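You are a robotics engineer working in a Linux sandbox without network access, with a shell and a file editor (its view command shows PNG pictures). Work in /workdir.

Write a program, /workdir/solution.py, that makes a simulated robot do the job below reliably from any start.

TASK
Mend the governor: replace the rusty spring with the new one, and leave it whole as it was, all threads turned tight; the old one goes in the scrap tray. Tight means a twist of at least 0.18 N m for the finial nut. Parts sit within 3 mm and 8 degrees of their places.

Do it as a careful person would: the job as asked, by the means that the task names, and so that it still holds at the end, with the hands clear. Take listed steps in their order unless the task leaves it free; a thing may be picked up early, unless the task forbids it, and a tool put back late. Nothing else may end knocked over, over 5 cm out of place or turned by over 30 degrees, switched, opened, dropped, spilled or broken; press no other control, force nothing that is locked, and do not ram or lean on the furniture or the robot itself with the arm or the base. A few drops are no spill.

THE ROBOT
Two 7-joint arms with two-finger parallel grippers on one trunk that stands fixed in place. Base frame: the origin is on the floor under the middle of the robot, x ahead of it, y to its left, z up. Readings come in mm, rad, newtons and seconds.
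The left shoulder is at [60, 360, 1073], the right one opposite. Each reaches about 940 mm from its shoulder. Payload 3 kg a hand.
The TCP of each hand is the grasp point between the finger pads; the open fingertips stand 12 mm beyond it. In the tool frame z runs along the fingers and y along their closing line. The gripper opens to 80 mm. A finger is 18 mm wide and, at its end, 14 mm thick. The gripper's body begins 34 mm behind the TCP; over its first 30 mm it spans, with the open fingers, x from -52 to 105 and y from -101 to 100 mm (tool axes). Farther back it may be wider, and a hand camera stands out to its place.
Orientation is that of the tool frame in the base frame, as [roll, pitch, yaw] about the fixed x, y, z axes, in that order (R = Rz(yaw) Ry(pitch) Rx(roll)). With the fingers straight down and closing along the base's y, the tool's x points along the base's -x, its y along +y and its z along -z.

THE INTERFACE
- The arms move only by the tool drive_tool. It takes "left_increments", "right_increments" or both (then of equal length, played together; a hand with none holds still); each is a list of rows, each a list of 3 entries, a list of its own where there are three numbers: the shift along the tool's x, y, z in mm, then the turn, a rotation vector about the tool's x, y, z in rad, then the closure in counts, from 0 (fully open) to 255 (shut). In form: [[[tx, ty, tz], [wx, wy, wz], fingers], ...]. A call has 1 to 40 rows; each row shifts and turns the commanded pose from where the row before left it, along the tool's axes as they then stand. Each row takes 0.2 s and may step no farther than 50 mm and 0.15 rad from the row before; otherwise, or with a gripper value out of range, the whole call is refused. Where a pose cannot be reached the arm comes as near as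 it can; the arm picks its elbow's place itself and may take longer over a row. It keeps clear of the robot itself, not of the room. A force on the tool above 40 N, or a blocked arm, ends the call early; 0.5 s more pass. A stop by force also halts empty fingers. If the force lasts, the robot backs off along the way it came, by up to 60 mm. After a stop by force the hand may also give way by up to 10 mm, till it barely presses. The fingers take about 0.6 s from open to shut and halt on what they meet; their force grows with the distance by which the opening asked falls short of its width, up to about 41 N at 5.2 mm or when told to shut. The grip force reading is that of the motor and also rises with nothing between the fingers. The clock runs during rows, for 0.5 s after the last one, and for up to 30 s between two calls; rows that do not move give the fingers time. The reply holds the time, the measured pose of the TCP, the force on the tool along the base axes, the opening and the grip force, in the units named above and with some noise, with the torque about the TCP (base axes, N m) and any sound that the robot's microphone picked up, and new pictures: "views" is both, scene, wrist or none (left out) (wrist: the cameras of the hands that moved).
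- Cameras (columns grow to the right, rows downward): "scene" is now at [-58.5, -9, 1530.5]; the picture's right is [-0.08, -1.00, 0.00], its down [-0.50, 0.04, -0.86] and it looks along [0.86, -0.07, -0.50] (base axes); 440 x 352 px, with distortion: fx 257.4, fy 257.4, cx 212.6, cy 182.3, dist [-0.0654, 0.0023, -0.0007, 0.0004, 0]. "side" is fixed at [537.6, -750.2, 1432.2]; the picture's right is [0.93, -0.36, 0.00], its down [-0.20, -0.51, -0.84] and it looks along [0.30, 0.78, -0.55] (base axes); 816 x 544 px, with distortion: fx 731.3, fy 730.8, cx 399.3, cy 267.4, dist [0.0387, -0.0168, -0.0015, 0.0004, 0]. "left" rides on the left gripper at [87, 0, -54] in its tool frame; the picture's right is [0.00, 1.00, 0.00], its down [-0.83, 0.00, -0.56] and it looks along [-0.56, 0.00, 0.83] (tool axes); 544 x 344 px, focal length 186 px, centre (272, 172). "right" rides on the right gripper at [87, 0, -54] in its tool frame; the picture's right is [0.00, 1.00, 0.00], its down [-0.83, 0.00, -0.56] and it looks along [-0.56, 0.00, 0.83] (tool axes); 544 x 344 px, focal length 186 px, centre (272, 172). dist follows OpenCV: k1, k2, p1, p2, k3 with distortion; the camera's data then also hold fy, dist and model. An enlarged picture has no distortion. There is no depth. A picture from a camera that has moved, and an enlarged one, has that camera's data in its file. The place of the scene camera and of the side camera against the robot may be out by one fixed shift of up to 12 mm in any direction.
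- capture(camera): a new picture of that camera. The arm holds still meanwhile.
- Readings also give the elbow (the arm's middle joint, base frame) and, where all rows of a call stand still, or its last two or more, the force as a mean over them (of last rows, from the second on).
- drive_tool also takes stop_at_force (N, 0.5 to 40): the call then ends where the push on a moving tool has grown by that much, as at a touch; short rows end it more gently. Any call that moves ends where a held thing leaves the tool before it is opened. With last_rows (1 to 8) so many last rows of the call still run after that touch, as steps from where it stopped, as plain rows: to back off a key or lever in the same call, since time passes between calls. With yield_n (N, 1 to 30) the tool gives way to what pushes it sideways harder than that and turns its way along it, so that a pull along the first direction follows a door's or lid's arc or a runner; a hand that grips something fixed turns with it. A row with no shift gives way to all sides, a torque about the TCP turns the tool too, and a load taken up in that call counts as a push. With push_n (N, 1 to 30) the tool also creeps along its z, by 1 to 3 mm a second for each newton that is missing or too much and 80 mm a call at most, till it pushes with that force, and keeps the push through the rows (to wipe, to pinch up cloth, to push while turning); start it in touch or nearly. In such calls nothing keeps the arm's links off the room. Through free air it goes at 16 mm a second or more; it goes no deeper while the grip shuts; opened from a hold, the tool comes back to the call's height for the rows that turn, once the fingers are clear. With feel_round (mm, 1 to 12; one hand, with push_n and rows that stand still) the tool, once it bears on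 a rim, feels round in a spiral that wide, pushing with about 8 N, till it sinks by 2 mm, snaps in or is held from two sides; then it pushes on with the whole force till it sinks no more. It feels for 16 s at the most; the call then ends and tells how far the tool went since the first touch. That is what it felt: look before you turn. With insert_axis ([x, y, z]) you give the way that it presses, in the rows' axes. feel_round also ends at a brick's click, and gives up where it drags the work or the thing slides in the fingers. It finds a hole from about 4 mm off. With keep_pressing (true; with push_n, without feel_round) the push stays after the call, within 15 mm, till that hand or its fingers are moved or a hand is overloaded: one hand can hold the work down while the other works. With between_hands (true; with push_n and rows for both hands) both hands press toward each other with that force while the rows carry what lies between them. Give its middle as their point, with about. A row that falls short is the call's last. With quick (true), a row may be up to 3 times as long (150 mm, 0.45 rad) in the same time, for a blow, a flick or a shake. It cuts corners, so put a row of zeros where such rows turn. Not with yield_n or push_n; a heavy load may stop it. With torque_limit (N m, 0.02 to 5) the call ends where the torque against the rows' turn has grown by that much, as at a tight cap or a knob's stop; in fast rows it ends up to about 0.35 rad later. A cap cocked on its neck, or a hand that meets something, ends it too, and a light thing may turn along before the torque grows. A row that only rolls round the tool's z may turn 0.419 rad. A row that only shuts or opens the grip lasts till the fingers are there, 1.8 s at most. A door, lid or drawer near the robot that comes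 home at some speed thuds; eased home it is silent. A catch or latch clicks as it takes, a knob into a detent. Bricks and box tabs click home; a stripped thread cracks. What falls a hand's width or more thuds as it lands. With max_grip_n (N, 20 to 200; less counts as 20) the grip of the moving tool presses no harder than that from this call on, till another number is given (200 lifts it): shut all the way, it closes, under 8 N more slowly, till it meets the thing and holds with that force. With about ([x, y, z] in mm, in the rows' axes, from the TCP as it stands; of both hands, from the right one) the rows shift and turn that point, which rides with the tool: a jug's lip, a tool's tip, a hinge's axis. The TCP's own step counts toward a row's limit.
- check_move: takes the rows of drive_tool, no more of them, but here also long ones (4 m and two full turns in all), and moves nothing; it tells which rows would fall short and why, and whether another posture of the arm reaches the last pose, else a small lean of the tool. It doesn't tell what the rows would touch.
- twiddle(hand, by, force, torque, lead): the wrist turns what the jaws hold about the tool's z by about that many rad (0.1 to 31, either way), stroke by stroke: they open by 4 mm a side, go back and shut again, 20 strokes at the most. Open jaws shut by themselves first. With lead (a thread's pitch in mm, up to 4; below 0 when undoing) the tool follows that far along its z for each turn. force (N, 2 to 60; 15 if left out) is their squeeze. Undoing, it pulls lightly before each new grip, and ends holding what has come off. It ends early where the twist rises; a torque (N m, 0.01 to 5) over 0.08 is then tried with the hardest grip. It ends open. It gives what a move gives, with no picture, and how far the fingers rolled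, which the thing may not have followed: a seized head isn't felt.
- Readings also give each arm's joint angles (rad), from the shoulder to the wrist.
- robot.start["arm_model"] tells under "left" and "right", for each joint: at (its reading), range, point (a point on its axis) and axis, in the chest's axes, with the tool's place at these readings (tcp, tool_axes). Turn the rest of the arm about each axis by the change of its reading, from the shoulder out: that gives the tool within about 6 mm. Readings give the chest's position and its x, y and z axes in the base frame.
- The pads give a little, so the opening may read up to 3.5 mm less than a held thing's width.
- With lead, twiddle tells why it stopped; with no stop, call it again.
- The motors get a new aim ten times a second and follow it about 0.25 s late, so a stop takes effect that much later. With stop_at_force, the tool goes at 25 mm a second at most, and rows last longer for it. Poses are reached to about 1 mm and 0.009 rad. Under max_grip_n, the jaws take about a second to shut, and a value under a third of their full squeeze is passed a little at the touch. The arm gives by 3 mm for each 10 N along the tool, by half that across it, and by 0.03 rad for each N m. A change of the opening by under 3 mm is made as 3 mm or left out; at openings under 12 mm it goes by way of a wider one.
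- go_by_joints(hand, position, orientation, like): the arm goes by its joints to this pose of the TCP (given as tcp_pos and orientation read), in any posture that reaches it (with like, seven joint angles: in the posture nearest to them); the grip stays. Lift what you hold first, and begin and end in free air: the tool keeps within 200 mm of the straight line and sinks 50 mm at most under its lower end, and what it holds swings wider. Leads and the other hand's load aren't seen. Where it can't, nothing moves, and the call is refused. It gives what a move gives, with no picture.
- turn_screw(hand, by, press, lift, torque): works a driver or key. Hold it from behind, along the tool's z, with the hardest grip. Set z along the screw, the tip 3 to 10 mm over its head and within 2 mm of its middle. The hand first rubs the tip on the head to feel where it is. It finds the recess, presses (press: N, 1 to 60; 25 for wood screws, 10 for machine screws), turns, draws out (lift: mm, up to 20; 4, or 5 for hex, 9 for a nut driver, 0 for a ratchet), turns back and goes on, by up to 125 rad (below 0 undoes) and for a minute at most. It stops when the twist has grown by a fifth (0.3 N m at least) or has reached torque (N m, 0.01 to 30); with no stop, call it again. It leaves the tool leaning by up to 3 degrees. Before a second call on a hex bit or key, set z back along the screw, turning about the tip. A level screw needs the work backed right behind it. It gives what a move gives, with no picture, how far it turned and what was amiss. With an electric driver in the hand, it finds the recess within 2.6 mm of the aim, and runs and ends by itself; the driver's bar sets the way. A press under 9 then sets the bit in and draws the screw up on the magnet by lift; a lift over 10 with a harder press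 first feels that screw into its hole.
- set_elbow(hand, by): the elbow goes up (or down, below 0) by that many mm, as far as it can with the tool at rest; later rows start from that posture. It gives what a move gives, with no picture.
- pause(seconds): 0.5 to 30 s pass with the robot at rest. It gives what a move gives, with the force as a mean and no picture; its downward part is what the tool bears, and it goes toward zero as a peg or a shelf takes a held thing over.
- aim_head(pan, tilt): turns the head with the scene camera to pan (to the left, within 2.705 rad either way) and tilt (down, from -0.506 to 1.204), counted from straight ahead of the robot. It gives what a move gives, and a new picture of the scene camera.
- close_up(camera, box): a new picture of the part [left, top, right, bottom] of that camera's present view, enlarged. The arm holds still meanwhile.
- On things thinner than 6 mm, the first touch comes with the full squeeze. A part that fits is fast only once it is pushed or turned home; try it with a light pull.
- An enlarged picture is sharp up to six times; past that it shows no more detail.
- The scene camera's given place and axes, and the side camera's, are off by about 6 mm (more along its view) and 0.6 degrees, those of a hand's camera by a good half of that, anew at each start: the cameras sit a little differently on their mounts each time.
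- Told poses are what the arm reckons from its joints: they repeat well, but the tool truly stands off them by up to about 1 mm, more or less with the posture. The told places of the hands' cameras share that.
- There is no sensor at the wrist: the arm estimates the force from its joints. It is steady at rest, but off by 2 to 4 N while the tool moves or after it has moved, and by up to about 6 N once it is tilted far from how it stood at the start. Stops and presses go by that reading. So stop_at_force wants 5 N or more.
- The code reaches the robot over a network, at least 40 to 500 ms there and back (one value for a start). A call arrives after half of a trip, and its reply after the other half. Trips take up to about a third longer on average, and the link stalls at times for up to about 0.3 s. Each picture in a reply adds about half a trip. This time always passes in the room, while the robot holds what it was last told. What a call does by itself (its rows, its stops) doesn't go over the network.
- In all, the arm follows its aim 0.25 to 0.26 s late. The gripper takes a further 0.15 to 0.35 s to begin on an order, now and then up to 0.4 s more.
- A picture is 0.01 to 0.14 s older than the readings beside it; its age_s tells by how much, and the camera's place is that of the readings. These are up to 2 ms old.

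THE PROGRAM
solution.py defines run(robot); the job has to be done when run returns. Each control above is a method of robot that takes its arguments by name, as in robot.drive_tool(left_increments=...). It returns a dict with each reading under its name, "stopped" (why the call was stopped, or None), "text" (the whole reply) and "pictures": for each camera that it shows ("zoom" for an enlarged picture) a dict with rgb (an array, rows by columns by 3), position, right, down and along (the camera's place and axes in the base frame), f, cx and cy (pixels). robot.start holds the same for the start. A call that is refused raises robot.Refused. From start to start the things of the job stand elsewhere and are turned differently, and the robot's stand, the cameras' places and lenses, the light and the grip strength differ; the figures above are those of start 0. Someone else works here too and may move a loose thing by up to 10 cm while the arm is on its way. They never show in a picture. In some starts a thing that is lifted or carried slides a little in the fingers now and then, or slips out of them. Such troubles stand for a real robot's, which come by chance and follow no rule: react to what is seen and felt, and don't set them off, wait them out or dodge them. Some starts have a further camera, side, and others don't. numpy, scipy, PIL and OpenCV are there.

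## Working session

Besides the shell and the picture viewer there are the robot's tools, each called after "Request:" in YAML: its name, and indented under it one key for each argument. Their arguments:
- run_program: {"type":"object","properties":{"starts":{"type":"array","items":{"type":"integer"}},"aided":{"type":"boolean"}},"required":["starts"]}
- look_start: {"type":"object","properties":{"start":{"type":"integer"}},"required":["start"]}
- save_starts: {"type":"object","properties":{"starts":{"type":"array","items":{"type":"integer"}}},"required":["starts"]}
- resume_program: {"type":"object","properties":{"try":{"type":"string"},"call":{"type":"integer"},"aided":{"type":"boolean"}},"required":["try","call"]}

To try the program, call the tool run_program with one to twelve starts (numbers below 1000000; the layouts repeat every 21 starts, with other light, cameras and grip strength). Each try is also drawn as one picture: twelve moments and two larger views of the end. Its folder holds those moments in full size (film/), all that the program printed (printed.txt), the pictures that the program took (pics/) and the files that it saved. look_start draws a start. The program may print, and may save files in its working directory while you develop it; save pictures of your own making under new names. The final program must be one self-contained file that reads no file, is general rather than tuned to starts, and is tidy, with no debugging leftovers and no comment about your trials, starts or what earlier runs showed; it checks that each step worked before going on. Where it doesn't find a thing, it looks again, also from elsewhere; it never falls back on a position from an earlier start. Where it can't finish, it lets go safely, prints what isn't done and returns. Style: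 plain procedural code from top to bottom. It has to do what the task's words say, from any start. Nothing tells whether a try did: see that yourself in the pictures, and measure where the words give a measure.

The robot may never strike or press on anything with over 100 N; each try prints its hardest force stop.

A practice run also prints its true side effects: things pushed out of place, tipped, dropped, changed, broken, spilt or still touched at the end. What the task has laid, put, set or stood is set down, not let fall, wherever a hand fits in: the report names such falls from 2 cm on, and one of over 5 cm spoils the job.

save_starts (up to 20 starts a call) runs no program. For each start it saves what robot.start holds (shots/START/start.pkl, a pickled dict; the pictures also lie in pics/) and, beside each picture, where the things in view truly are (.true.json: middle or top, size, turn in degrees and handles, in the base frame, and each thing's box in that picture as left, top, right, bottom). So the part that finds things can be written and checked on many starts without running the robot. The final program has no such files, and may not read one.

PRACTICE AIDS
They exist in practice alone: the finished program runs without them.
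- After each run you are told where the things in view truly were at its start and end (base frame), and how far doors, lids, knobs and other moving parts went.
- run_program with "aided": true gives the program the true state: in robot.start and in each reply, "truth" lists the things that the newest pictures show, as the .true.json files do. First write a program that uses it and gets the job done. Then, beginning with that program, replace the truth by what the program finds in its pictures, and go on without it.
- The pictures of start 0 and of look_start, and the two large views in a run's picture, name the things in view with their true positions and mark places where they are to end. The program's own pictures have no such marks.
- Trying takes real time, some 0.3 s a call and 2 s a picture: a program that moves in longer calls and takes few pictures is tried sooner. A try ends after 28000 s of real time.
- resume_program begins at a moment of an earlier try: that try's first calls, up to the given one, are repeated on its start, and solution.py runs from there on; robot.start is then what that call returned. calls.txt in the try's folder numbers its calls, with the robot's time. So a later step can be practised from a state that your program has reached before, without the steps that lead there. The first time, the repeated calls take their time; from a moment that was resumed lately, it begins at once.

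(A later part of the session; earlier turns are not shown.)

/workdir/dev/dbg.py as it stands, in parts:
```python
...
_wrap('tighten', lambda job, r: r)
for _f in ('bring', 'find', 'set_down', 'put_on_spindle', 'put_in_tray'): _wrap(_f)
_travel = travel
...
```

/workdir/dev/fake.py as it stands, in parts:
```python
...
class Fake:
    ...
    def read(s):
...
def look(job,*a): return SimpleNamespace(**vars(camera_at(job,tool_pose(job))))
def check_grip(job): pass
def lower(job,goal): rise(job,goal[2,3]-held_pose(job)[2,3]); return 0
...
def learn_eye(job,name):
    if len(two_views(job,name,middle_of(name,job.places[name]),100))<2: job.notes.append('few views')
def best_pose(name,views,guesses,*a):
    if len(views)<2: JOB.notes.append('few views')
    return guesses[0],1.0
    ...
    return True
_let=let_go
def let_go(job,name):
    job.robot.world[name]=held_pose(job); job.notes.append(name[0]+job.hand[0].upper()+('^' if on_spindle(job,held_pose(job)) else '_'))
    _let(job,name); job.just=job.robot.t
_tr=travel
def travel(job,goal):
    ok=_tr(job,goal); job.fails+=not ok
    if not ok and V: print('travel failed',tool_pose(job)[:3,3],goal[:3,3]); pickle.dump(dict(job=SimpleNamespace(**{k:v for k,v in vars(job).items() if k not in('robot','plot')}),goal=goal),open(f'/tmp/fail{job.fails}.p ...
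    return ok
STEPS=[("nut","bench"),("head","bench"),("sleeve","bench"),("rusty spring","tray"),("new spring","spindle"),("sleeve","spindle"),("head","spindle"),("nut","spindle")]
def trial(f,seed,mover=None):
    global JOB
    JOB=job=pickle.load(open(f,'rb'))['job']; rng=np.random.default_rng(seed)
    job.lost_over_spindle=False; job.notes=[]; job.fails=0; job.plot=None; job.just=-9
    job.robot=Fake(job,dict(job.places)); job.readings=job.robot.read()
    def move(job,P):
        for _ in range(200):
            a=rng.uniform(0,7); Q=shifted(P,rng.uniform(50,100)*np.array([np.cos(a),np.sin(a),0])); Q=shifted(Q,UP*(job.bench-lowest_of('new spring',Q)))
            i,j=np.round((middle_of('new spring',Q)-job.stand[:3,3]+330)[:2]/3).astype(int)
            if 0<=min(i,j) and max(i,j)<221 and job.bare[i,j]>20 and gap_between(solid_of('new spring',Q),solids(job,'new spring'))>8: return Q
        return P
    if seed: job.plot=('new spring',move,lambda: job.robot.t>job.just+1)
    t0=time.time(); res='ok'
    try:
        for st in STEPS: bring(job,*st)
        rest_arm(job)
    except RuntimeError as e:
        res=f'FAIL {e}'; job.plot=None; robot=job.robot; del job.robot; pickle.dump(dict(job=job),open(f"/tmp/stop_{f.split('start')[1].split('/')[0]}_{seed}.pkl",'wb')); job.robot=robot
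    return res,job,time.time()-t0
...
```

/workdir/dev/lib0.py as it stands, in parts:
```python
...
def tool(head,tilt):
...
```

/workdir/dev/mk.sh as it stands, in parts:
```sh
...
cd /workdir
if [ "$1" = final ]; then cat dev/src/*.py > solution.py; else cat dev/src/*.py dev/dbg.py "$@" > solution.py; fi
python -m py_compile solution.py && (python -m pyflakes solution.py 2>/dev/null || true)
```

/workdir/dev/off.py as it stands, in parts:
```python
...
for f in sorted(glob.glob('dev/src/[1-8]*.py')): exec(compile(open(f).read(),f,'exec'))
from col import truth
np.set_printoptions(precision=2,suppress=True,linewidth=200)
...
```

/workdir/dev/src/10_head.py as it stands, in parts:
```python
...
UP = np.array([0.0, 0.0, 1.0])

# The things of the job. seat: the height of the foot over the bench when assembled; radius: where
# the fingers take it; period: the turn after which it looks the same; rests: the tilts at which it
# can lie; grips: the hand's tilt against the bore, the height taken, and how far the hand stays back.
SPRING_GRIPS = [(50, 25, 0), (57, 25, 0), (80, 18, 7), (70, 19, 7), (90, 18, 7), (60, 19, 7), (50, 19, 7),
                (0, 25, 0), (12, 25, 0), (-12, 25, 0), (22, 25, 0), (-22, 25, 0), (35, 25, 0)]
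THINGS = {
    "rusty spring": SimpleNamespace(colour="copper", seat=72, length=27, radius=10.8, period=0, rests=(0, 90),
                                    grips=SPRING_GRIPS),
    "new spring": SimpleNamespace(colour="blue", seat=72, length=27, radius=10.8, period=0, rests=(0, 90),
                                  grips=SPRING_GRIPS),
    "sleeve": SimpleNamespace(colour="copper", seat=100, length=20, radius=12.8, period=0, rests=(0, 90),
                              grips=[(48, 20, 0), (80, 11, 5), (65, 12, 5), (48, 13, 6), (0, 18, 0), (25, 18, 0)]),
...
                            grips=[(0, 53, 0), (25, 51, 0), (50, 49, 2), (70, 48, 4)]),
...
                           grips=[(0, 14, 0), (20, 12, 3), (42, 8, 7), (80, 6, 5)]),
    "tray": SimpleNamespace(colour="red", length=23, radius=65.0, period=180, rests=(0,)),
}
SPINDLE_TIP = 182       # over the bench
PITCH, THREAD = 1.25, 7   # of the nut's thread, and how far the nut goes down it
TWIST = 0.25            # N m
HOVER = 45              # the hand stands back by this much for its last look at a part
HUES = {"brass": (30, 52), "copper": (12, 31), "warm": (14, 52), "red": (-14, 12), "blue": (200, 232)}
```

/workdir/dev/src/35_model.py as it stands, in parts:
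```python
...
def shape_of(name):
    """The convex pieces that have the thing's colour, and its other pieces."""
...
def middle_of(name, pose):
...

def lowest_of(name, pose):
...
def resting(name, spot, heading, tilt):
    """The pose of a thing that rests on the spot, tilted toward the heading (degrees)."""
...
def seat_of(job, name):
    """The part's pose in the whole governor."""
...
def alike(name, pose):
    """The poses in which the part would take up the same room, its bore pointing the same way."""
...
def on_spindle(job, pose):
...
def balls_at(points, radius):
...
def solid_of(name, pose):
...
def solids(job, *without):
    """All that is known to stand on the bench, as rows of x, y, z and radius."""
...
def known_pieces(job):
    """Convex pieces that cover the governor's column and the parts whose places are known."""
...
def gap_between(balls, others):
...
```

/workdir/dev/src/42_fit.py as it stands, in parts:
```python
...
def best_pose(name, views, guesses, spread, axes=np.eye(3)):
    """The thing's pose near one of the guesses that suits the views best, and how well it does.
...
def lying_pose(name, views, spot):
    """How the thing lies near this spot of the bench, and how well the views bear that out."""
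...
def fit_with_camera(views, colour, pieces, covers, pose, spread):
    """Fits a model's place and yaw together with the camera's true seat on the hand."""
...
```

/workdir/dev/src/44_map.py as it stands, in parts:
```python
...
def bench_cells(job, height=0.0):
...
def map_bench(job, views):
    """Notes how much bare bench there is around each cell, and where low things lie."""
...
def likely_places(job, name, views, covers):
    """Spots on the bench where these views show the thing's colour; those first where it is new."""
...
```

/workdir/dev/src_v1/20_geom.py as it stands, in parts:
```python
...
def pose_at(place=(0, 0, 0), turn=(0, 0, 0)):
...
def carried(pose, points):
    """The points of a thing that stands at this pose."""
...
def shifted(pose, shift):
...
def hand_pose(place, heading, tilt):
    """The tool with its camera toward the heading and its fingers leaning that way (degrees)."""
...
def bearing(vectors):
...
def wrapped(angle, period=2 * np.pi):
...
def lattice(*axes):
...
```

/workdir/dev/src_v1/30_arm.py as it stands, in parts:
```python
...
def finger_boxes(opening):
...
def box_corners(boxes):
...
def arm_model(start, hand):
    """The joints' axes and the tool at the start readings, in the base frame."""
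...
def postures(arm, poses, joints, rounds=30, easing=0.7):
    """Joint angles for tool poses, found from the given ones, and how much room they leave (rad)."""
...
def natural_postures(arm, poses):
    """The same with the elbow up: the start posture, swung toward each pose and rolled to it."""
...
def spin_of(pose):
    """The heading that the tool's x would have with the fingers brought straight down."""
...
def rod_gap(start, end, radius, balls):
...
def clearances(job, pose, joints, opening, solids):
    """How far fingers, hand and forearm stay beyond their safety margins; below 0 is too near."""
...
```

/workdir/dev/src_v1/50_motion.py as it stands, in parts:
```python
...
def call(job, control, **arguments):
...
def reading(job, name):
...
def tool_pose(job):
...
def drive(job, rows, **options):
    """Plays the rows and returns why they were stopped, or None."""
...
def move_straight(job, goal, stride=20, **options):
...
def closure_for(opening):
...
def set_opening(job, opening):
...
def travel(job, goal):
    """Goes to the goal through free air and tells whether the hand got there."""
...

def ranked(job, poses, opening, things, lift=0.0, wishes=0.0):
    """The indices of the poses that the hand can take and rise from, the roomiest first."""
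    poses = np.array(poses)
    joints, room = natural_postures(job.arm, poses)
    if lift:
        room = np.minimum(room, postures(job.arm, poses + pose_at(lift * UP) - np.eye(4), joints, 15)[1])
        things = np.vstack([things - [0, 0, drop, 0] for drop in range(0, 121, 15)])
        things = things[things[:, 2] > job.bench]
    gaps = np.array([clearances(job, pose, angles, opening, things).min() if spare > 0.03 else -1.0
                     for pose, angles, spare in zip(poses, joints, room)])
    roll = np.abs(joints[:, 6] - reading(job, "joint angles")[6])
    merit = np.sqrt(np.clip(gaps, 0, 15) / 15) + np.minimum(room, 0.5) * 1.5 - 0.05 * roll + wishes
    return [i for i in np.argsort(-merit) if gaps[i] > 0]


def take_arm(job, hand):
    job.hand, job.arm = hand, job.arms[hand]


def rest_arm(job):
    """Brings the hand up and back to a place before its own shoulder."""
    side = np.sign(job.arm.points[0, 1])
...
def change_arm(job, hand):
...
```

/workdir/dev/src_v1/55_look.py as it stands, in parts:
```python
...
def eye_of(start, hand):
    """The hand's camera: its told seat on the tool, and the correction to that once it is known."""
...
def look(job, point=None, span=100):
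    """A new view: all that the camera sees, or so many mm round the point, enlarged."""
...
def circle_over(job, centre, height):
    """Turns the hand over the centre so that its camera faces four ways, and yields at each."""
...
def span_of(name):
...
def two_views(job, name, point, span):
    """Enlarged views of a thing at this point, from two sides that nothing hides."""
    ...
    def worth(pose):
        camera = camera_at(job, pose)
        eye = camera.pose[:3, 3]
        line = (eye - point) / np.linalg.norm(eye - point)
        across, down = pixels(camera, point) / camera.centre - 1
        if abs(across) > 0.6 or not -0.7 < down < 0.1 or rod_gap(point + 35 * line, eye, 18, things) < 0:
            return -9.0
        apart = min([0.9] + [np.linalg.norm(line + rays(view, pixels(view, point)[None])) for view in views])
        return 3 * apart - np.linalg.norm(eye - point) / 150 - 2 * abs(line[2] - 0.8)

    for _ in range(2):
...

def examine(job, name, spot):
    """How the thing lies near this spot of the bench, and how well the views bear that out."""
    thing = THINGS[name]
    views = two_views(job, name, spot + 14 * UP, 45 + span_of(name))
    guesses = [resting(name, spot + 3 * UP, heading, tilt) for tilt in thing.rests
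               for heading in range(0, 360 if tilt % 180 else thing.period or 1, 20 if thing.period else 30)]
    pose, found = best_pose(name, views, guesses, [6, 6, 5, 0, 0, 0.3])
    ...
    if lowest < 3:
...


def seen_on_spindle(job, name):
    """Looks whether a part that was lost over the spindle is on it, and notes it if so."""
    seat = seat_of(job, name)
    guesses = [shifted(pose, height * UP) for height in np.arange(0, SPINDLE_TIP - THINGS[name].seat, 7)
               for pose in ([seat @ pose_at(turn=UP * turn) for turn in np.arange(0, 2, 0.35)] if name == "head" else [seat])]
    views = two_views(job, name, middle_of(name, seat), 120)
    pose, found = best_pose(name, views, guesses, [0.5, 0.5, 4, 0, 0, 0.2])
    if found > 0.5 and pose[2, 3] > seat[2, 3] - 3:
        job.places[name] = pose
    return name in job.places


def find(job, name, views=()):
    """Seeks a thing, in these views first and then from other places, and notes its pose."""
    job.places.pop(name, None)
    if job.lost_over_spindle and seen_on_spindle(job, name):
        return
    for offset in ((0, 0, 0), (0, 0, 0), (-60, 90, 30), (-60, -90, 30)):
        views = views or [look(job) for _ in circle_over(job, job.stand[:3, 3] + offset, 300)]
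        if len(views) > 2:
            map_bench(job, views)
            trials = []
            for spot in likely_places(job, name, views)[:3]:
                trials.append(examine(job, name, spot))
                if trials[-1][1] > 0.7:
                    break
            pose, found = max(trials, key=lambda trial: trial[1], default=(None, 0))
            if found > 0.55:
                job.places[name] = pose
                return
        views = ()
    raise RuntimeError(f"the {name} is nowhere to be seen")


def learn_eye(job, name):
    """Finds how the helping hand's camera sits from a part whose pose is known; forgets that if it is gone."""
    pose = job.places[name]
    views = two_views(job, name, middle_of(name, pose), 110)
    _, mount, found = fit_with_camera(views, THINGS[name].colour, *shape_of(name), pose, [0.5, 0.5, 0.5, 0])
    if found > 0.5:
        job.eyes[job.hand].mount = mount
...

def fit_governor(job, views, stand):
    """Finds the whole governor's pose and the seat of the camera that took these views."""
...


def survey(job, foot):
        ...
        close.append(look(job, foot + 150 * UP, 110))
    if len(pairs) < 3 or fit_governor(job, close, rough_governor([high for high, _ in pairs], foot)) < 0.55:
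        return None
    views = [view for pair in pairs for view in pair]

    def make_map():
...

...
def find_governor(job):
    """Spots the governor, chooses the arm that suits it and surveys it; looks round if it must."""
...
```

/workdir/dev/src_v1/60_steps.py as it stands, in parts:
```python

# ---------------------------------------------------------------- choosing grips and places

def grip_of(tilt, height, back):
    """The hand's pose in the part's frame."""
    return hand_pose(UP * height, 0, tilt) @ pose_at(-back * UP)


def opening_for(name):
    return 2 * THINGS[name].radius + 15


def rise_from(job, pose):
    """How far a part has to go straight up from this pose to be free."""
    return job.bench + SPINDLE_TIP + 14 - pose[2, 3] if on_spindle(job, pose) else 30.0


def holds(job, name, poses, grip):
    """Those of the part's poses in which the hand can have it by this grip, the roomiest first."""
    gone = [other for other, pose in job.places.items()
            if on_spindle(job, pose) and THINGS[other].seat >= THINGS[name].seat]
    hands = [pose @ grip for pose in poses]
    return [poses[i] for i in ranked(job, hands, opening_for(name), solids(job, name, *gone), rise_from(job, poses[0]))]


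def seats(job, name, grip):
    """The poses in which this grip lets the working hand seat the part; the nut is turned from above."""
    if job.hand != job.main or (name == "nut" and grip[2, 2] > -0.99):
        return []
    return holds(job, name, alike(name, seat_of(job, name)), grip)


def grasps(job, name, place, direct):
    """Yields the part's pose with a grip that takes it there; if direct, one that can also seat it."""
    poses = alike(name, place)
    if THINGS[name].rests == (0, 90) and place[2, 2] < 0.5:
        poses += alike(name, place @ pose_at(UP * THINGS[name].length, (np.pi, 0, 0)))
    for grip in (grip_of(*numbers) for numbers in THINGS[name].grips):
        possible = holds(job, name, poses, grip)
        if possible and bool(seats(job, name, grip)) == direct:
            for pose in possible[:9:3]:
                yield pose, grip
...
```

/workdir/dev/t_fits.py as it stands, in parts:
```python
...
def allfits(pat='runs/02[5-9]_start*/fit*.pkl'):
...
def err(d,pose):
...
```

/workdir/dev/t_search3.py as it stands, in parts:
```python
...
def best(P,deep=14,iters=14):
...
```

```bash
cd /workdir; cat > dev/t_inhand.py <<'EOF'
exec(open('dev/t_fits.py').read().split("if __name__")[0])
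ims=[]; allf=[]
for d in allfits(sys.argv[1]):
    if d['spread'][1]!=0 or len(d['guesses'])>1: continue
    v=d['views'][0]; ax=d['axes']; P=d['guesses'][0]
    tcp=v.told[:3,3]-ax@np.array([87,0,-54.]); tool=np.eye(4); tool[:3,:3]=ax; tool[:3,3]=tcp; ih=np.linalg.inv(tool)@P
    p1,f1=best_pose(d['name'],[v],[P],[1.5,0,1.5,0,0.05,0],ax)
    p2,f2=best_pose(d['name'],[v],[tool@pose_at(turn=(0,a,0))@ih for a in np.arange(-0.8,0.81,0.2)],[2,0,2,0,0.15,0],ax)
    (e1,t1),(e2,t2)=err(d,p1),err(d,p2); allf.append((f1,f2,abs(t1),abs(t2),np.linalg.norm(e1),np.linalg.norm(e2)))
    if f1<0.8 or abs(t1)>2.5 or abs(t2)>2.5 or f2>f1+0.05: print(d['f'],d['name'],f'narrow {f1:.2f}',e1,f'{t1:.0f} | wide {f2:.2f}',e2,f'{t2:.0f} true tilt',d['truth']['tilt'])
print(len(allf),np.percentile(allf,[10,50,90],axis=0))
EOF
python dev/t_inhand.py 'runs/02[56]_start*/fit*.pkl' 2>&1 | grep -v Warn
```

```text
025/4/fit09 sleeve narrow 1.00 [-0.52  1.17 -1.43] 1 | wide 1.00 [-0.87 -0.83 -0.68] 16 true tilt 0
025/4/fit12 rusty spring narrow 0.96 [-0.67  0.45 -1.39] -2 | wide 1.00 [-0.68 -0.93  0.5 ] 9 true tilt 14
025/4/fit15 new spring narrow 0.85 [-1.17 -0.12 -1.66] 0 | wide 0.94 [-2.23  1.13 -1.07] 9 true tilt 0
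025/4/fit18 sleeve narrow 1.00 [-0.1   1.63 -1.43] -0 | wide 1.00 [ 0.26 -0.43 -0.6 ] 16 true tilt 1
025/4/fit24 nut narrow 0.71 [ 0.65  0.34 -1.79] -0 | wide 0.73 [ 0.76  0.38 -1.78] 2 true tilt 1
026/0/fit05 nut narrow 0.62 [ 0.36  1.74 -1.22] 0 | wide 0.62 [ 0.07  1.79 -1.33] 3 true tilt 0
026/0/fit09 sleeve narrow 1.00 [ 0.46  0.36 -0.36] 1 | wide 1.00 [-1.06  0.63  0.19] 13 true tilt 0
026/0/fit12 rusty spring narrow 1.00 [0.32 0.57 1.  ] -1 | wide 1.00 [ 0.31 -0.65  1.86] 6 true tilt 15
026/1/fit07 head narrow 0.45 [2.38 5.67 0.74] -1 | wide 0.61 [3.04 7.51 1.55] 8 true tilt 1
026/1/fit09 sleeve narrow 1.00 [0.17 0.15 0.17] 1 | wide 1.00 [2.06 0.85 0.46] 14 true tilt 0
026/1/fit12 rusty spring narrow 0.96 [ 0.63  0.39 -0.19] -2 | wide 1.00 [-1.21  0.4   0.85] 9 true tilt 14
026/1/fit16 new spring narrow 1.00 [-0.64  0.13 -0.66] 1 | wide 1.00 [1.57 0.93 0.02] 12 true tilt 0
026/1/fit19 sleeve narrow 1.00 [-0.44 -0.19  0.46] 1 | wide 1.00 [ 1.55 -0.19  0.65] 14 true tilt 0
026/10/fit09 sleeve narrow 1.00 [-0.14  0.64  0.28] -1 | wide 1.00 [0.58 2.62 0.49] 16 true tilt 1
026/10/fit21 sleeve narrow 1.00 [-0.63  0.02  0.12] -0 | wide 1.00 [1.33 0.76 0.87] 14 true tilt 1
026/10/fit24 head narrow 0.41 [-4.28  3.56  5.43] -8 | wide 0.65 [-2.92  4.33  4.3 ] 3 true tilt 9
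026/10/fit30 nut narrow 0.35 [-0.59  1.02  3.63] -33 | wide 0.77 [-0.9   2.74  1.12] 2 true tilt 33
026/10/fit31 nut narrow 0.56 [0.79 1.27 2.3 ] -18 | wide 0.65 [0.79 1.52 1.34] 2 true tilt 18
026/10/fit32 nut narrow 0.83 [-0.5   1.47  0.24] -4 | wide 0.97 [-0.5   1.22  0.08] 1 true tilt 5
026/12/fit07 head narrow 0.75 [-5.   -0.39  0.03] -1 | wide 0.70 [-5.15 -0.65 -0.03] 3 true tilt 1
026/12/fit09 sleeve narrow 0.95 [ 0.19 -0.23  0.16] 1 | wide 0.98 [-1.52 -0.53 -0.56] 12 true tilt 0
026/12/fit15 new spring narrow 0.78 [ 0.78 -0.   -0.85] 0 | wide 0.85 [-1.   -2.08 -0.24] 14 true tilt 0
026/12/fit18 sleeve narrow 0.98 [-0.12  0.45 -1.42] 0 | wide 0.99 [-1.06 -0.68 -1.27] 13 true tilt 1
026/17/fit09 sleeve narrow 0.93 [-0.67 -0.54 -0.71] 0 | wide 0.99 [-0.43  0.82 -0.39] 11 true tilt 0
026/17/fit12 rusty spring narrow 0.79 [-0.19 -1.2  -0.02] -1 | wide 0.84 [0.43 0.51 1.17] 10 true tilt 14
026/17/fit15 new spring narrow 0.70 [-0.52 -0.89 -0.81] -1 | wide 0.79 [ 0.22  1.14 -0.48] 10 true tilt 1
026/17/fit21 head narrow 0.73 [-0.54  4.01  0.56] 0 | wide 0.69 [-0.07  4.28  0.43] 4 true tilt 0
026/17/fit24 nut narrow 0.91 [-1.04  0.21 -0.15] 2 | wide 0.92 [-1.09  0.5   0.26] 4 true tilt 0
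026/18/fit04 nut narrow 0.68 [ 0.3   0.43 -0.76] 0 | wide 0.66 [ 0.09  0.35 -1.  ] 1 true tilt 0
026/2/fit05 nut narrow 0.95 [-0.06  0.56 -0.75] -1 | wide 1.00 [-0.29  0.64 -0.51] -0 true tilt 1
026/2/fit09 sleeve narrow 0.68 [ 0.28  0.25 -0.19] 1 | wide 0.81 [-0.96  0.72 -0.14] 12 true tilt 0
026/2/fit18 new spring narrow 1.00 [-0.33  0.22 -0.52] 0 | wide 1.00 [2.23 1.16 0.72] 14 true tilt 0
026/2/fit21 sleeve narrow 0.99 [ 0.31  0.29 -0.99] 0 | wide 1.00 [-0.12  1.47  0.08] 4 true tilt 1
026/2/fit24 sleeve narrow 0.99 [-0.61  0.55 -0.9 ] 1 | wide 0.99 [0.7  0.78 0.09] 13 true tilt 0
026/20/fit04 nut narrow 0.76 [-0.09 -0.38  0.58] 0 | wide 0.75 [-0.09 -0.25  0.43] 0 true tilt 0
026/20/fit11 rusty spring narrow 1.00 [ 0.03 -0.15  0.63] -1 | wide 1.00 [-1.23 -2.3   2.37] 14 true tilt 14
026/20/fit14 new spring narrow 1.00 [ 0.65 -0.94  0.27] 0 | wide 1.00 [ 0.65 -3.22  0.22] 10 true tilt 0
026/20/fit17 sleeve narrow 1.00 [-0.23 -0.35  1.12] -1 | wide 1.00 [0.47 1.61 1.3 ] 15 true tilt 1
026/6/fit09 sleeve narrow 1.00 [ 1.02 -0.23  0.03] 3 | wide 1.00 [ 1.09 -0.11  0.06] 4 true tilt 0
026/6/fit15 new spring narrow 0.94 [0.04 0.41 1.  ] 1 | wide 0.97 [0.75 2.39 0.8 ] 10 true tilt 0
026/8/fit05 nut narrow 0.73 [-0.13 -0.1  -0.37] 0 | wide 0.74 [-0.2  -0.16 -0.42] 0 true tilt 0
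026/8/fit09 sleeve narrow 1.00 [-0.15  0.11  0.16] 1 | wide 1.00 [ 0.19 -1.85  0.37] 15 true tilt 0
026/8/fit12 rusty spring narrow 1.00 [-0.34  0.99  0.95] -0 | wide 1.00 [-0.35 -1.1   3.07] 14 true tilt 14
026/8/fit16 new spring narrow 1.00 [-0.17  0.22  0.99] 0 | wide 1.00 [-2.38  0.62  1.05] 11 true tilt 0
026/8/fit22 sleeve narrow 1.00 [ 0.15  0.06 -0.48] -1 | wide 1.00 [ 0.53 -2.02  0.35] 15 true tilt 1
81 [[ 0.71  0.74  0.21  0.48  0.58  0.76]
 [ 0.96  0.98  0.64  2.23  1.19  1.7 ]
 [ 1.    1.    1.63 14.29  5.19  5.36]]
```

```bash
cd /workdir; python - <<'EOF'
def sub(f,a,b):
    s=open(f).read(); assert s.count(a)==1,(f,a,s.count(a)); open(f,'w').write(s.replace(a,b))
def between(f,a,b,new):
    s=open(f).read(); i=s.index(a); j=s.index(b,i) if b else len(s); open(f,'w').write(s[:i]+new+s[j:])
f='dev/src/10_head.py'
between(f,'# The things of the job.','SPINDLE_TIP =','''# The things of the job. seat: the height of the foot over the bench when assembled; radius: where
# the fingers take it; period: the turn after which it looks the same; rests: the tilts at which it
# can lie; lean: the tilt from which it still drops back on its foot; grips: the hand's tilt against
# the bore, the height taken, and how far the hand stays back.
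SPRING = dict(seat=72, length=27, radius=10.8, period=0, rests=(0, 90), lean=14,
              grips=[(50, 25, 0), (57, 25, 0), (80, 18, 7), (70, 19, 7), (90, 18, 7), (60, 19, 7), (50, 19, 7),
                     (0, 25, 0), (12, 25, 0), (22, 25, 0), (35, 25, 0)])
THINGS = {
    "rusty spring": SimpleNamespace(colour="copper", **SPRING),
    "new spring": SimpleNamespace(colour="blue", **SPRING),
    "sleeve": SimpleNamespace(colour="copper", seat=100, length=20, radius=12.8, period=0, rests=(0, 90), lean=30,
                              grips=[(48, 20, 0), (80, 11, 5), (65, 12, 5), (48, 13, 6), (90, 10, 5), (0, 18, 0),
                                     (25, 18, 0)]),
    "head": SimpleNamespace(colour="brass", seat=120, length=52, radius=12.0, period=120, rests=(0, 60, 111), lean=14,
                            grips=[(0, 53, 0), (25, 51, 0), (50, 49, 2), (70, 48, 5), (80, 47, 5), (90, 47, 5)]),
    "nut": SimpleNamespace(colour="brass", seat=172, length=26, radius=13.5, period=0, rests=(0, 90, 132), lean=44,
                           grips=[(0, 14, 0), (20, 12, 3), (42, 8, 7), (65, 6, 5), (80, 6, 5), (90, 6, 5),
                                  (110, 6, 5), (132, 6, 5)]),
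    "tray": SimpleNamespace(colour="red", length=23, radius=65.0, period=180, rests=(0,)),
}
''')
f='dev/src/50_motion.py'
between(f,'def ranked(','def take_arm','''def ranked(job, poses, opening, things, lift=0.0, wishes=0.0):
    """The indices of the poses that the hand can take and rise from, the roomiest first."""
    poses = np.array(poses)
    corners = box_corners(np.concatenate([HAND_BOXES, finger_boxes(opening)])).reshape(-1, 3)
    clear = np.flatnonzero((poses[:, 2, :3] @ corners.T).min(1) + poses[:, 2, 3] > job.bench + 1)
    if not len(clear):
        return []
    poses, wishes = poses[clear], np.broadcast_to(wishes, len(poses))[clear]
    joints, room = natural_postures(job.arm, poses)
    if lift:
        room = np.minimum(room, postures(job.arm, poses + pose_at(lift * UP) - np.eye(4), joints, 15)[1])
        things = np.vstack([things - [0, 0, drop, 0] for drop in range(0, 121, 15)])
        things = things[things[:, 2] > job.bench]
    gaps = np.array([clearances(job, pose, angles, opening, things).min() if spare > 0.03 else -1.0
                     for pose, angles, spare in zip(poses, joints, room)])
    roll = np.abs(joints[:, 6] - reading(job, "joint angles")[6])
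    merit = np.sqrt(np.clip(gaps, 0, 15) / 15) + np.minimum(room, 0.5) * 1.5 - 0.05 * roll + wishes
    return [clear[i] for i in np.argsort(-merit) if gaps[i] > 0]


''')
s=open(f).read(); open(f,'w').write(s+'''

def able_arms(job, ways, *arguments):
    """Changes in turn to each arm for which ways(job, ...) has something to offer, and yields there."""
    for hand in (job.main, job.helper):
        active = job.hand
        take_arm(job, hand)
        able = next(ways(job, *arguments), None)
        take_arm(job, active)
        if able:
            change_arm(job, hand)
            yield
''')
f='dev/src/55_look.py'
sub(f,'''        return 3 * apart - np.linalg.norm(eye - point) / 150 - 2 * abs(line[2] - 0.8)
''','''        hidden = max(-rod_gap(point + 15 * line, eye, 12, things), 0)
        return 3 * apart - np.linalg.norm(eye - point) / 150 - 2 * abs(line[2] - 0.8) - hidden / 12
''')
between(f,'def examine(','def fit_governor','''def seen_on_spindle(job, name):
    """Looks whether a part that was lost over the spindle is on it, and notes it if so."""
    seat = seat_of(job, name)
    turns = np.arange(0, 2, 0.35) if name == "head" else [0]
    guesses = [seat @ pose_at(height * UP, turn * UP)
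               for height, turn in product(np.arange(0, SPINDLE_TIP - THINGS[name].seat, 7), turns)]
    views = two_views(job, name, middle_of(name, seat), 120)
    pose, found = best_pose(name, views, guesses, [0.5, 0.5, 4, 0.02, 0.02, 0.2])
    if found > SURE and pose[2, 3] > seat[2, 3] - 3:
        job.places[name] = pose
    return name in job.places


def find(job, name, views=()):
    """Seeks a thing, in these views first and then from other places, and notes its pose."""
    job.places.pop(name, None)
    for turn, offset in enumerate(((0, 0, 0), (-60, 90, 30), (-60, -90, 30), (0, 0, 0))):
        if job.lost_over_spindle and seen_on_spindle(job, name):
            return
        views = views or [look(job) for _ in circle_over(job, job.stand[:3, 3] + offset, 300)]
        if len(views) > 2:
            map_bench(job, views)
            for spot in likely_places(job, name, views, known_pieces(job) if turn < 3 else ())[:3]:
                pose, found = lying_pose(name, two_views(job, name, spot + 14 * UP, 45 + span_of(name)), spot)
                if found > SURE:
                    job.places[name] = pose
                    return
        views = ()
    raise RuntimeError(f"the {name} is nowhere to be seen")


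def learn_eye(job, name):
    """Finds how the helping hand's camera sits from a part whose pose is known; forgets that if it is gone."""
    pose = job.places[name]
    views = two_views(job, name, middle_of(name, pose), 110)
    _, mount, found = fit_with_camera(views, THINGS[name].colour, *shape_of(name), pose, [0.5, 0.5, 0.5, 0])
    if found > SURE:
        job.eyes[job.hand].mount = mount
    else:
        del job.places[name]
    return name in job.places


def confirm(job, name):
    """Looks from where the hand is whether the thing is at its noted pose; corrects or forgets that."""
    pose = job.places.pop(name)
    view = look(job, middle_of(name, pose), 30 + span_of(name))
    spread = [0.5, 0.5, 4, 0, 0, 0.1] if on_spindle(job, pose) else [4, 4, 0.3, 0, 0, 0.15]
    job.lost_over_spindle = on_spindle(job, pose)
    pose, found = best_pose(name, [view], [pose], spread)
    if found > SURE - 0.1:
        job.places[name] = pose
    return name in job.places


''')
sub(f,'''foot)) < 0.55:
        return None
    views = [view for pair in pairs for view in pair]
''','''foot)) < SURE:
        return None
    views = job.first_views = [view for pair in pairs for view in pair]
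''')
sub('dev/src/10_head.py','HUES = {','SURE = 0.6              # so much of a model\'s outline has to be seen for the thing to count as found\nHUES = {')
open('dev/src/60_steps.py','w').write('''

# ---------------------------------------------------------------- choosing grips and places

def grip_of(tilt, height, back):
    """The hand's pose in the part's frame."""
    return hand_pose(UP * height, 0, tilt) @ pose_at(-back * UP)


def opening_for(name):
    return 2 * THINGS[name].radius + 15


def rise_from(job, pose):
    """How far a part has to go straight up from this pose to be free."""
    return job.bench + SPINDLE_TIP + 14 - pose[2, 3] if on_spindle(job, pose) else 30.0


def holds(job, name, poses, grip):
    """Those of the part's poses in which the hand can have it by this grip, the roomiest first."""
    gone = [other for other, pose in job.places.items()
            if on_spindle(job, pose) and THINGS[other].seat >= THINGS[name].seat]
    hands = [pose @ grip for pose in poses]
    return [poses[i] for i in ranked(job, hands, opening_for(name), solids(job, name, *gone), rise_from(job, poses[0]))]


def seats(job, name, grip):
    """The poses in which this grip lets the working hand seat the part; the nut is turned from above."""
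    if job.hand != job.main or (name == "nut" and grip[2, 2] > -0.99):
        return []
    return holds(job, name, alike(name, seat_of(job, name)), grip)


def grasps(job, name, place, direct=None):
    """Yields the part's pose with a grip that takes it there; direct says whether it must be able to seat it."""
    poses = alike(name, place)
    if THINGS[name].rests == (0, 90) and place[2, 2] < 0.5:
        poses += alike(name, place @ pose_at(UP * THINGS[name].length, (np.pi, 0, 0)))
    for roll, numbers in product((0, np.pi), THINGS[name].grips):
        grip = grip_of(*numbers) @ pose_at(turn=roll * UP)
        possible = holds(job, name, poses, grip)
        if possible and (direct is None or bool(seats(job, name, grip)) == direct):
            for pose in possible[:9:3]:
                yield pose, grip


def all_grasps(job, name):
    for direct in (True,) if on_spindle(job, job.places[name]) else (True, False):
        yield from grasps(job, name, job.places[name], direct)


def parking_spots(job, name):
    """Bare spots near the governor, the best first: they leave room for the head and round the new spring."""
    cells, bare = bench_cells(job)[::4, ::4].reshape(-1, 3), job.bare[::4, ::4].ravel()
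    size = 38 if name == "head" else 14
    distance = np.linalg.norm(cells - job.stand[:3, 3], axis=1)
    usable = (bare > size + 4) & (distance > 75) & (distance < 200)
    cells, bare, distance = cells[usable], bare[usable] - size, distance[usable]
    taken, wanted = solids(job, name), [job.tall]
    if name == "nut" and on_spindle(job, job.places.get("head", job.stand)):
        wanted += [balls_at(spot + 20 * UP, 45) for spot in parking_spots(job, "head")[:1]]
    if not on_spindle(job, job.places.get("new spring", seat_of(job, "new spring"))):
        room = lattice([-20, 20], np.arange(-90, 91, 30), [-60, -110, -160, -210])
        wanted += [balls_at(carried(pose @ grip, room), 25) for pose, grip in islice(all_grasps(job, "new spring"), 1)]
    free, spare = (np.array([gap_between(balls_at(cell + 20 * UP, size), balls) for cell in cells])
                   for balls in (taken, np.vstack(wanted)))
    reach = np.linalg.norm((cells - job.arms[job.main].points[0])[:, :2], axis=1)
    merit = (np.minimum(bare, 30) + np.minimum(free, 45) + 2 * np.minimum(spare, 20)
             - 0.1 * distance - 0.3 * np.maximum(np.abs(reach - 600) - 80, 0))
    return [cells[i] for i in np.argsort(-merit) if free[i] > 8]


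def leavings(job, name, spot, tilt):
    """The poses in which the held part can be let down on the spot, tilted away from the hand."""
    grip = np.linalg.inv(job.in_hand)
    hanging = [resting(name, spot + 4 * UP, heading, np.copysign(tilt, grip[0, 2])) for heading in range(0, 360, 10)]
    return [shifted(pose, -4 * UP) for pose in holds(job, name, hanging, grip)[:4:3]]


def parking_poses(job, name):
    """Yields poses in which to leave the held part, as upright as can be; first those that lead to its seat."""
    hand, part, spots = job.hand, THINGS[name], parking_spots(job, name)
    for direct, tilt in product((True, None), (0, part.lean / 2, part.lean, *part.rests[1:])):
        for spot in spots[:40:2] + spots[40:200:8]:
            for pose in leavings(job, name, spot, tilt):
                settled = pose if tilt > part.lean else resting(name, spot, np.degrees(bearing(pose[:3, 0])), 0)
                take_arm(job, job.main)
                fetchable = next(grasps(job, name, settled, direct), None)
                take_arm(job, hand)
                if fetchable:
                    yield pose


def tray_poses(job, name):
    """Yields poses in the middle of the tray, the part leaning no more than the hand needs."""
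    for tilt in (14, 30, 50, 90):
        yield from leavings(job, name, job.places["tray"][:3, 3] + 4 * UP, tilt)


def pushes(job, name):
    """Yields the hand's pose and its way for pushes with shut fingers after which the part could be taken."""
    place, things = job.places[name], solids(job, name)
    solid, middle = solid_of(name, place), middle_of(name, place)
    needed = min(gap_between(solid, things), 3) - 1
    for length, angle in product((30, 45, 65), range(0, 360, 15)):
        forward = pose_at(turn=UP * np.radians(angle))[:3, 0]
        passed = np.vstack([solid + [*forward * part, 0] for part in np.arange(length, 0, -10)])
        if gap_between(passed, things) < needed or gap_between(solid + [*forward * length, 0], job.clutter) < 0:
            continue
        behind = ((solid[:, :3] - middle) @ forward - solid[:, 3]).min() - 4
        hands, square = [], []
        for tilt, turn in product((0, 15, 30, 45, -15, -30), range(0, 360, 15)):
            hand = hand_pose(middle, angle + turn, tilt)
            tips = carried(hand, box_corners(finger_boxes(0)[::2]).reshape(-1, 3))
            lift = lowest_of(name, place) + 3 - tips[:, 2].min()
            hands.append(shifted(hand, lift * UP + (behind - ((tips - middle) @ forward).max()) * forward))
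            square.append(np.cos(np.radians(4 * turn)) / 3)
        shift = (length + 4) * forward
        for i in ranked(job, hands, 0, things, 30, square)[:12]:
            if ranked(job, [shifted(hands[i], shift)], 0, things, 30):
                if next(grasps(job, name, shifted(place, 0.8 * length * forward)), None):
                    yield hands[i], shift
                break


# ---------------------------------------------------------------- handling the parts

def held_pose(job):
    return tool_pose(job) @ job.in_hand


def holding(job):
    """Tells whether the part is still between the fingers; if it is gone, they open."""
    if job.held and abs(reading(job, "grip_width") - 2 * THINGS[job.held].radius) > 4:
        print(f"The {job.held} is not in the fingers.")
        job.lost_over_spindle = np.linalg.norm((held_pose(job) - job.stand)[:2, 3]) < 40
        set_opening(job, opening_for(job.held))
        job.held = None
    return job.held is not None


def rise(job, height, **options):
    return move_straight(job, shifted(tool_pose(job), height * UP), **options)


def back_off(job):
    move_straight(job, tool_pose(job) @ pose_at(-HOVER * UP), 12)


def let_go(job):
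    """Opens and backs off. A part that was let go leaning has to be found anew, any other is looked at."""
    name, pose, job.held = job.held, held_pose(job), None
    set_opening(job, opening_for(name))
    back_off(job)
    job.lost_over_spindle = on_spindle(job, pose)
    if pose[2, 2] > 0.995:
        job.places[name] = pose
        confirm(job, name)


def turn_nut(job, sense, **options):
    """Turns the nut down (1) or up (-1) in strokes, the hand keeping level with it, and ends holding it."""
    height, turned = held_pose(job)[2, 3] - job.bench, 0.0
    for _ in range(8):
        reply = call(job, "twiddle", hand=job.hand, by=sense * 12.5, force=22, lead=sense * PITCH, **options)
        if reading(job, "grip_width") < 2 * THINGS["nut"].radius + 3:
            break
        job.arm.closure = closure_for(opening_for("nut"))
        turned += reply["fingers rolled"]
        foot = np.clip(height - turned * PITCH / (2 * np.pi), THINGS["nut"].seat, THINGS["nut"].seat + THREAD)
        grip = grip_of(*THINGS["nut"].grips[0])
        move_straight(job, pose_at(job.stand[:3, 3] + foot * UP, UP * spin_of(tool_pose(job))) @ grip, 5)
        job.in_hand = np.linalg.inv(grip)
        if reply["stopped"] or abs(turned) > 60:
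            break
    set_opening(job, 0)


def nudge(job, name):
    """Pushes a part that no hand can take to where there is more room."""
    for _ in able_arms(job, pushes, name):
        set_opening(job, 0)
        for hand, shift in islice(pushes(job, name), 6):
            if travel(job, shifted(hand, 30 * UP)):
                if not move_straight(job, hand, 4, stop_at_force=8):
                    move_straight(job, shifted(hand, shift), 3, stop_at_force=12)
                    move_straight(job, shifted(tool_pose(job), -5 * shift / np.linalg.norm(shift)))
                rise(job, 30)
                del job.places[name]
                job.lost_over_spindle = False
                return
    raise RuntimeError(f"neither hand finds a way to the {name}")


def approach(job, name):
    """Brings a hand to hover before the part and returns the grasp; after misses it passes over the best."""
    for _ in able_arms(job, all_grasps, name):
        if job.hand == job.helper and not learn_eye(job, name):
            return None
        set_opening(job, opening_for(name))
        choices = islice(all_grasps(job, name), 15)
        for pose, grip in chain(list(islice(choices, job.misses + 1))[::-1], choices):
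            if travel(job, pose @ grip @ pose_at(-HOVER * UP)):
                job.places[name] = pose
                return grip
    if on_spindle(job, job.places[name]):
        raise RuntimeError(f"the hand finds no way to the {name}")
    return nudge(job, name)


def pick(job, name):
    """Tries to take the part and to lift it free."""
    grip = approach(job, name)
    if grip is None or not (on_spindle(job, job.places[name]) or confirm(job, name)):
        return
    pose = job.places.pop(name)
    move_straight(job, pose @ grip @ pose_at(-(HOVER - 8) * UP))
    move_straight(job, pose @ grip, 6, stop_at_force=8)
    miss = (np.linalg.inv(tool_pose(job)) @ pose @ grip)[:3, 3]
    if np.linalg.norm(miss) < 4:
        set_opening(job, 0)
        job.held, job.in_hand = name, shifted(np.linalg.inv(grip), miss * [1, 0, 1])
    if not holding(job):
        job.misses, job.lost_over_spindle = job.misses + 1, on_spindle(job, pose)
        back_off(job)
        return
    if name == "nut" and on_spindle(job, pose):
        turn_nut(job, -1)
    goal = pose[2, 3] + rise_from(job, pose)
    for _ in range(3):
        if not holding(job) or not rise(job, goal - held_pose(job)[2, 3], stride=10, stop_at_force=15):
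            return
    if holding(job):
        let_go(job)


def check_grip(job):
    """Looks how the part sits between the fingers, and tells whether that is much as it was."""
    tool, pose = tool_pose(job), held_pose(job)
    views = [look(job, middle_of(job.held, pose), 20 + span_of(job.held))]
    seen, found = best_pose(job.held, views, [pose], [1.5, 0, 1.5, 0, 0.05, 0], tool[:3, :3])
    if found < SURE:
        swivels = [tool @ pose_at(turn=(0, angle, 0)) @ job.in_hand for angle in np.linspace(-0.8, 0.8, 9)]
        swivelled, better = best_pose(job.held, views, swivels, [2, 0, 2, 0, 0.15, 0], tool[:3, :3])
        if better > found + 0.08:
            seen, found = swivelled, better
    if found < SURE - 0.15:
        return True
    job.in_hand = np.linalg.inv(tool) @ seen
    return seen[:3, 2] @ pose[:3, 2] > 0.99


def carry(job, goals):
    """Brings the held part over the first of these poses that it can reach, and returns that one."""
    for goal in islice(goals, 12):
        above = shifted(goal, UP * rise_from(job, goal))
        arrived = travel(job, above @ np.linalg.inv(job.in_hand))
        if not holding(job) or (arrived and not check_grip(job)):
            return None
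        if arrived:
            move_straight(job, above @ np.linalg.inv(job.in_hand))
            return goal if holding(job) else None
    return None


def lower(job, goal):
    """Lets the held part down till it bears on something; returns how high over the goal it is then."""
    for _ in range(3):
        before = held_pose(job)[2, 3] - goal[2, 3]
        rise(job, -before - 4, stride=3, stop_at_force=6)
        after = held_pose(job)[2, 3] - goal[2, 3]
        if not holding(job) or after < 2 or before - after < 2:
            break
    return after


def set_down(job, goals):
    """Sets the held part down at one of these poses; where something is in the way, it notes that."""
    goal = carry(job, goals)
    if goal is None:
        return
    height = lower(job, goal)
    if holding(job) and height > 8:
        job.bare = np.minimum(job.bare, np.linalg.norm((bench_cells(job) - goal[:3, 3])[..., :2], axis=2) - 20)
        rise(job, 30)
    elif holding(job):
        let_go(job)


def feel_for_hole(job):
    down = tool_pose(job)[:3, :3].T @ -UP
    drive(job, [[[0, 0, 0], [0, 0, 0], job.arm.closure]] * 3, push_n=8, feel_round=4, insert_axis=down.tolist())


def tighten(job):
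    """Screws the gripped nut down and tells whether it then stands a twist of more than is asked."""
    turn_nut(job, 1, torque=TWIST)
    twist = [[[0, 0, 0], [0, 0, 0.05], job.arm.closure]] * 12
    return holding(job) and "torque" in (drive(job, twist, torque_limit=TWIST) or "")


def put_on_spindle(job, name):
    """Lets the held part down the spindle to its seat, or the nut onto its thread and screws it down."""
    goal = carry(job, seats(job, name, np.linalg.inv(job.in_hand))[::2])
    if goal is None:
        return
    if name == "nut":
        goal = shifted(goal, UP * THREAD)
    for _ in range(5):
        height = lower(job, goal)
        if height < 1.5 or not holding(job):
            break
        feel_for_hole(job)
        if held_pose(job)[2, 3] > goal[2, 3] + height - 1:
            break
    if holding(job) and held_pose(job)[2, 3] - goal[2, 3] > (2 if name == "nut" else 8):
        rise(job, rise_from(job, held_pose(job)), stride=10, stop_at_force=15)
        return
    if holding(job) and name == "nut":
        job.tight = tighten(job)
    if holding(job):
        let_go(job)


def put_in_tray(job, name):
    """Makes sure where the tray is, and sets the held part down in it."""
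    tray = job.places["tray"]
    pose, found = best_pose("tray", two_views(job, "tray", middle_of("tray", tray), 215), [tray], [6, 6, 0, 0, 0, 0.1])
    if found > SURE:
        job.places["tray"] = pose
    else:
        job.lost_over_spindle = False
        find(job, "tray")
    if holding(job):
        set_down(job, tray_poses(job, name))


def has_arrived(job, name, target):
    pose = job.places[name]
    if target == "bench":
        return not on_spindle(job, pose)
    if target == "tray":
        local = carried(np.linalg.inv(job.places["tray"]), middle_of(name, pose))
        return (np.abs(local) < TRAY - [10, 10, 0]).all()
    error = np.linalg.inv(seat_of(job, name)) @ pose
    turned = name == "head" and abs(wrapped(np.degrees(bearing(error[:3, 0])), 120)) > 6
    return on_spindle(job, pose) and abs(error[2, 3]) < 2.5 and not turned and (name != "nut" or job.tight)


def bring(job, name, target):
    """Gets the part to the bench, the tray or the spindle. If its grip doesn't serve, it is put down and taken anew."""
    job.misses = tries = 0
    for _ in range(20):
        if not holding(job):
            if name not in job.places:
                change_arm(job, job.main)
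                find(job, name)
            if has_arrived(job, name, target):
                return
            pick(job, name)
            tries = 0
        elif target == "tray" and tries < 3:
            put_in_tray(job, name)
            tries += 1
        elif target == "spindle" and tries < 3 and seats(job, name, np.linalg.inv(job.in_hand)):
            put_on_spindle(job, name)
            tries += 1
        else:
            set_down(job, parking_poses(job, name))
    raise RuntimeError(f"the {name} doesn't get to the {target}")


def give_up(job):
    """Sets down what the hand still holds: on a bare spot, or else right where it is."""
    if holding(job):
        set_down(job, parking_poses(job, job.held))
    if holding(job):
        lower(job, job.stand)
    if holding(job):
        let_go(job)


# ---------------------------------------------------------------- the job

def run(robot):
    hands = ("left", "right")
    job = SimpleNamespace(robot=robot, readings=robot.start,
                          arms={hand: arm_model(robot.start, hand) for hand in hands},
                          eyes={hand: eye_of(robot.start, hand) for hand in hands},
                          stand=pose_at(), tall=np.zeros((0, 4)), clutter=np.zeros((0, 4)), places={},
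                          held=None, tight=False, lost_over_spindle=False)
    steps = [("nut", "bench"), ("head", "bench"), ("sleeve", "bench"), ("rusty spring", "tray"),
             ("new spring", "spindle"), ("sleeve", "spindle"), ("head", "spindle"), ("nut", "spindle")]
    try:
        views = find_governor(job)
        find(job, "tray", views)
        find(job, "new spring", views)
        while steps:
            bring(job, *steps[0])
            del steps[0]
        print("The governor is mended.")
    except (RuntimeError, robot.Refused) as trouble:
        print(f"Stopped: {trouble}. Not done:", ", ".join(f"{name} to the {target}" for name, target in steps))
        give_up(job)
    rest_arm(job)
''')
f='dev/dbg.py'
sub(f,"for _f in ('bring', 'find', 'set_down', 'put_on_spindle', 'put_in_tray')","for _f in ('bring', 'find', 'set_down', 'put_on_spindle', 'put_in_tray', 'nudge', 'give_up')")
f='dev/fake.py'
sub(f,"def check_grip(job): pass","def check_grip(job): return True")
sub(f,"job.notes.append('few views')\ndef best_pose","job.notes.append('few views')\n    return True\ndef best_pose")
between(f,"_let=let_go","_tr=travel",'''_let=let_go
def settle(job,name,P):
    if on_spindle(job,P): return P
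    t=np.degrees(np.arccos(np.clip(P[2,2],-1,1)))
    if t>THINGS[name].lean+2: return P
    m=middle_of(name,P); m[2]=lowest_of(name,P); return resting(name,m,np.degrees(bearing(P[:3,0])),0)
def let_go(job):
    name=job.held; P=held_pose(job); job.robot.world[name]=settle(job,name,P); t=np.degrees(np.arccos(np.clip(P[2,2],-1,1)))
    job.notes.append(name[0]+job.hand[0].upper()+('^' if on_spindle(job,P) else '_')+(f'{t:.0f}' if t>3 else ''))
    _let(job); job.just=job.robot.t
_pushes=pushes
def pushes(job,name):
    for h,sh in _pushes(job,name):
        job.last_push=sh; yield h,sh
_nudge=nudge
def nudge(job,name):
    _nudge(job,name); sh=job.last_push; job.robot.world[name]=shifted(job.robot.world[name],sh*(1-6/np.linalg.norm(sh))); job.notes.append(f'nudge{job.hand[0].upper()}{sh[:2].round()}')
''')
sub(f,"job.lost_over_spindle=False; job.notes=[]","job.bare=job.bare if len(job.bare)>230 else np.pad(job.bare,20); job.lost_over_spindle=False; job.notes=[]")
sub(f,"+330)[:2]/3)","+390)[:2]/3)"); sub(f,"max(i,j)<221","max(i,j)<261")
EOF
sed -i 's/^from col import truth/from col import truth/' dev/off.py; dev/mk.sh; time python dev/fake.py 0 "[0]" -v
```

```text
0 0 FAIL neither hand finds a way to the new spring nR_ hR_ sR_ rR_14 fails 0 elbow -364 16s
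real	0m15.865s
user	0m15.674s
sys	0m0.356s
```

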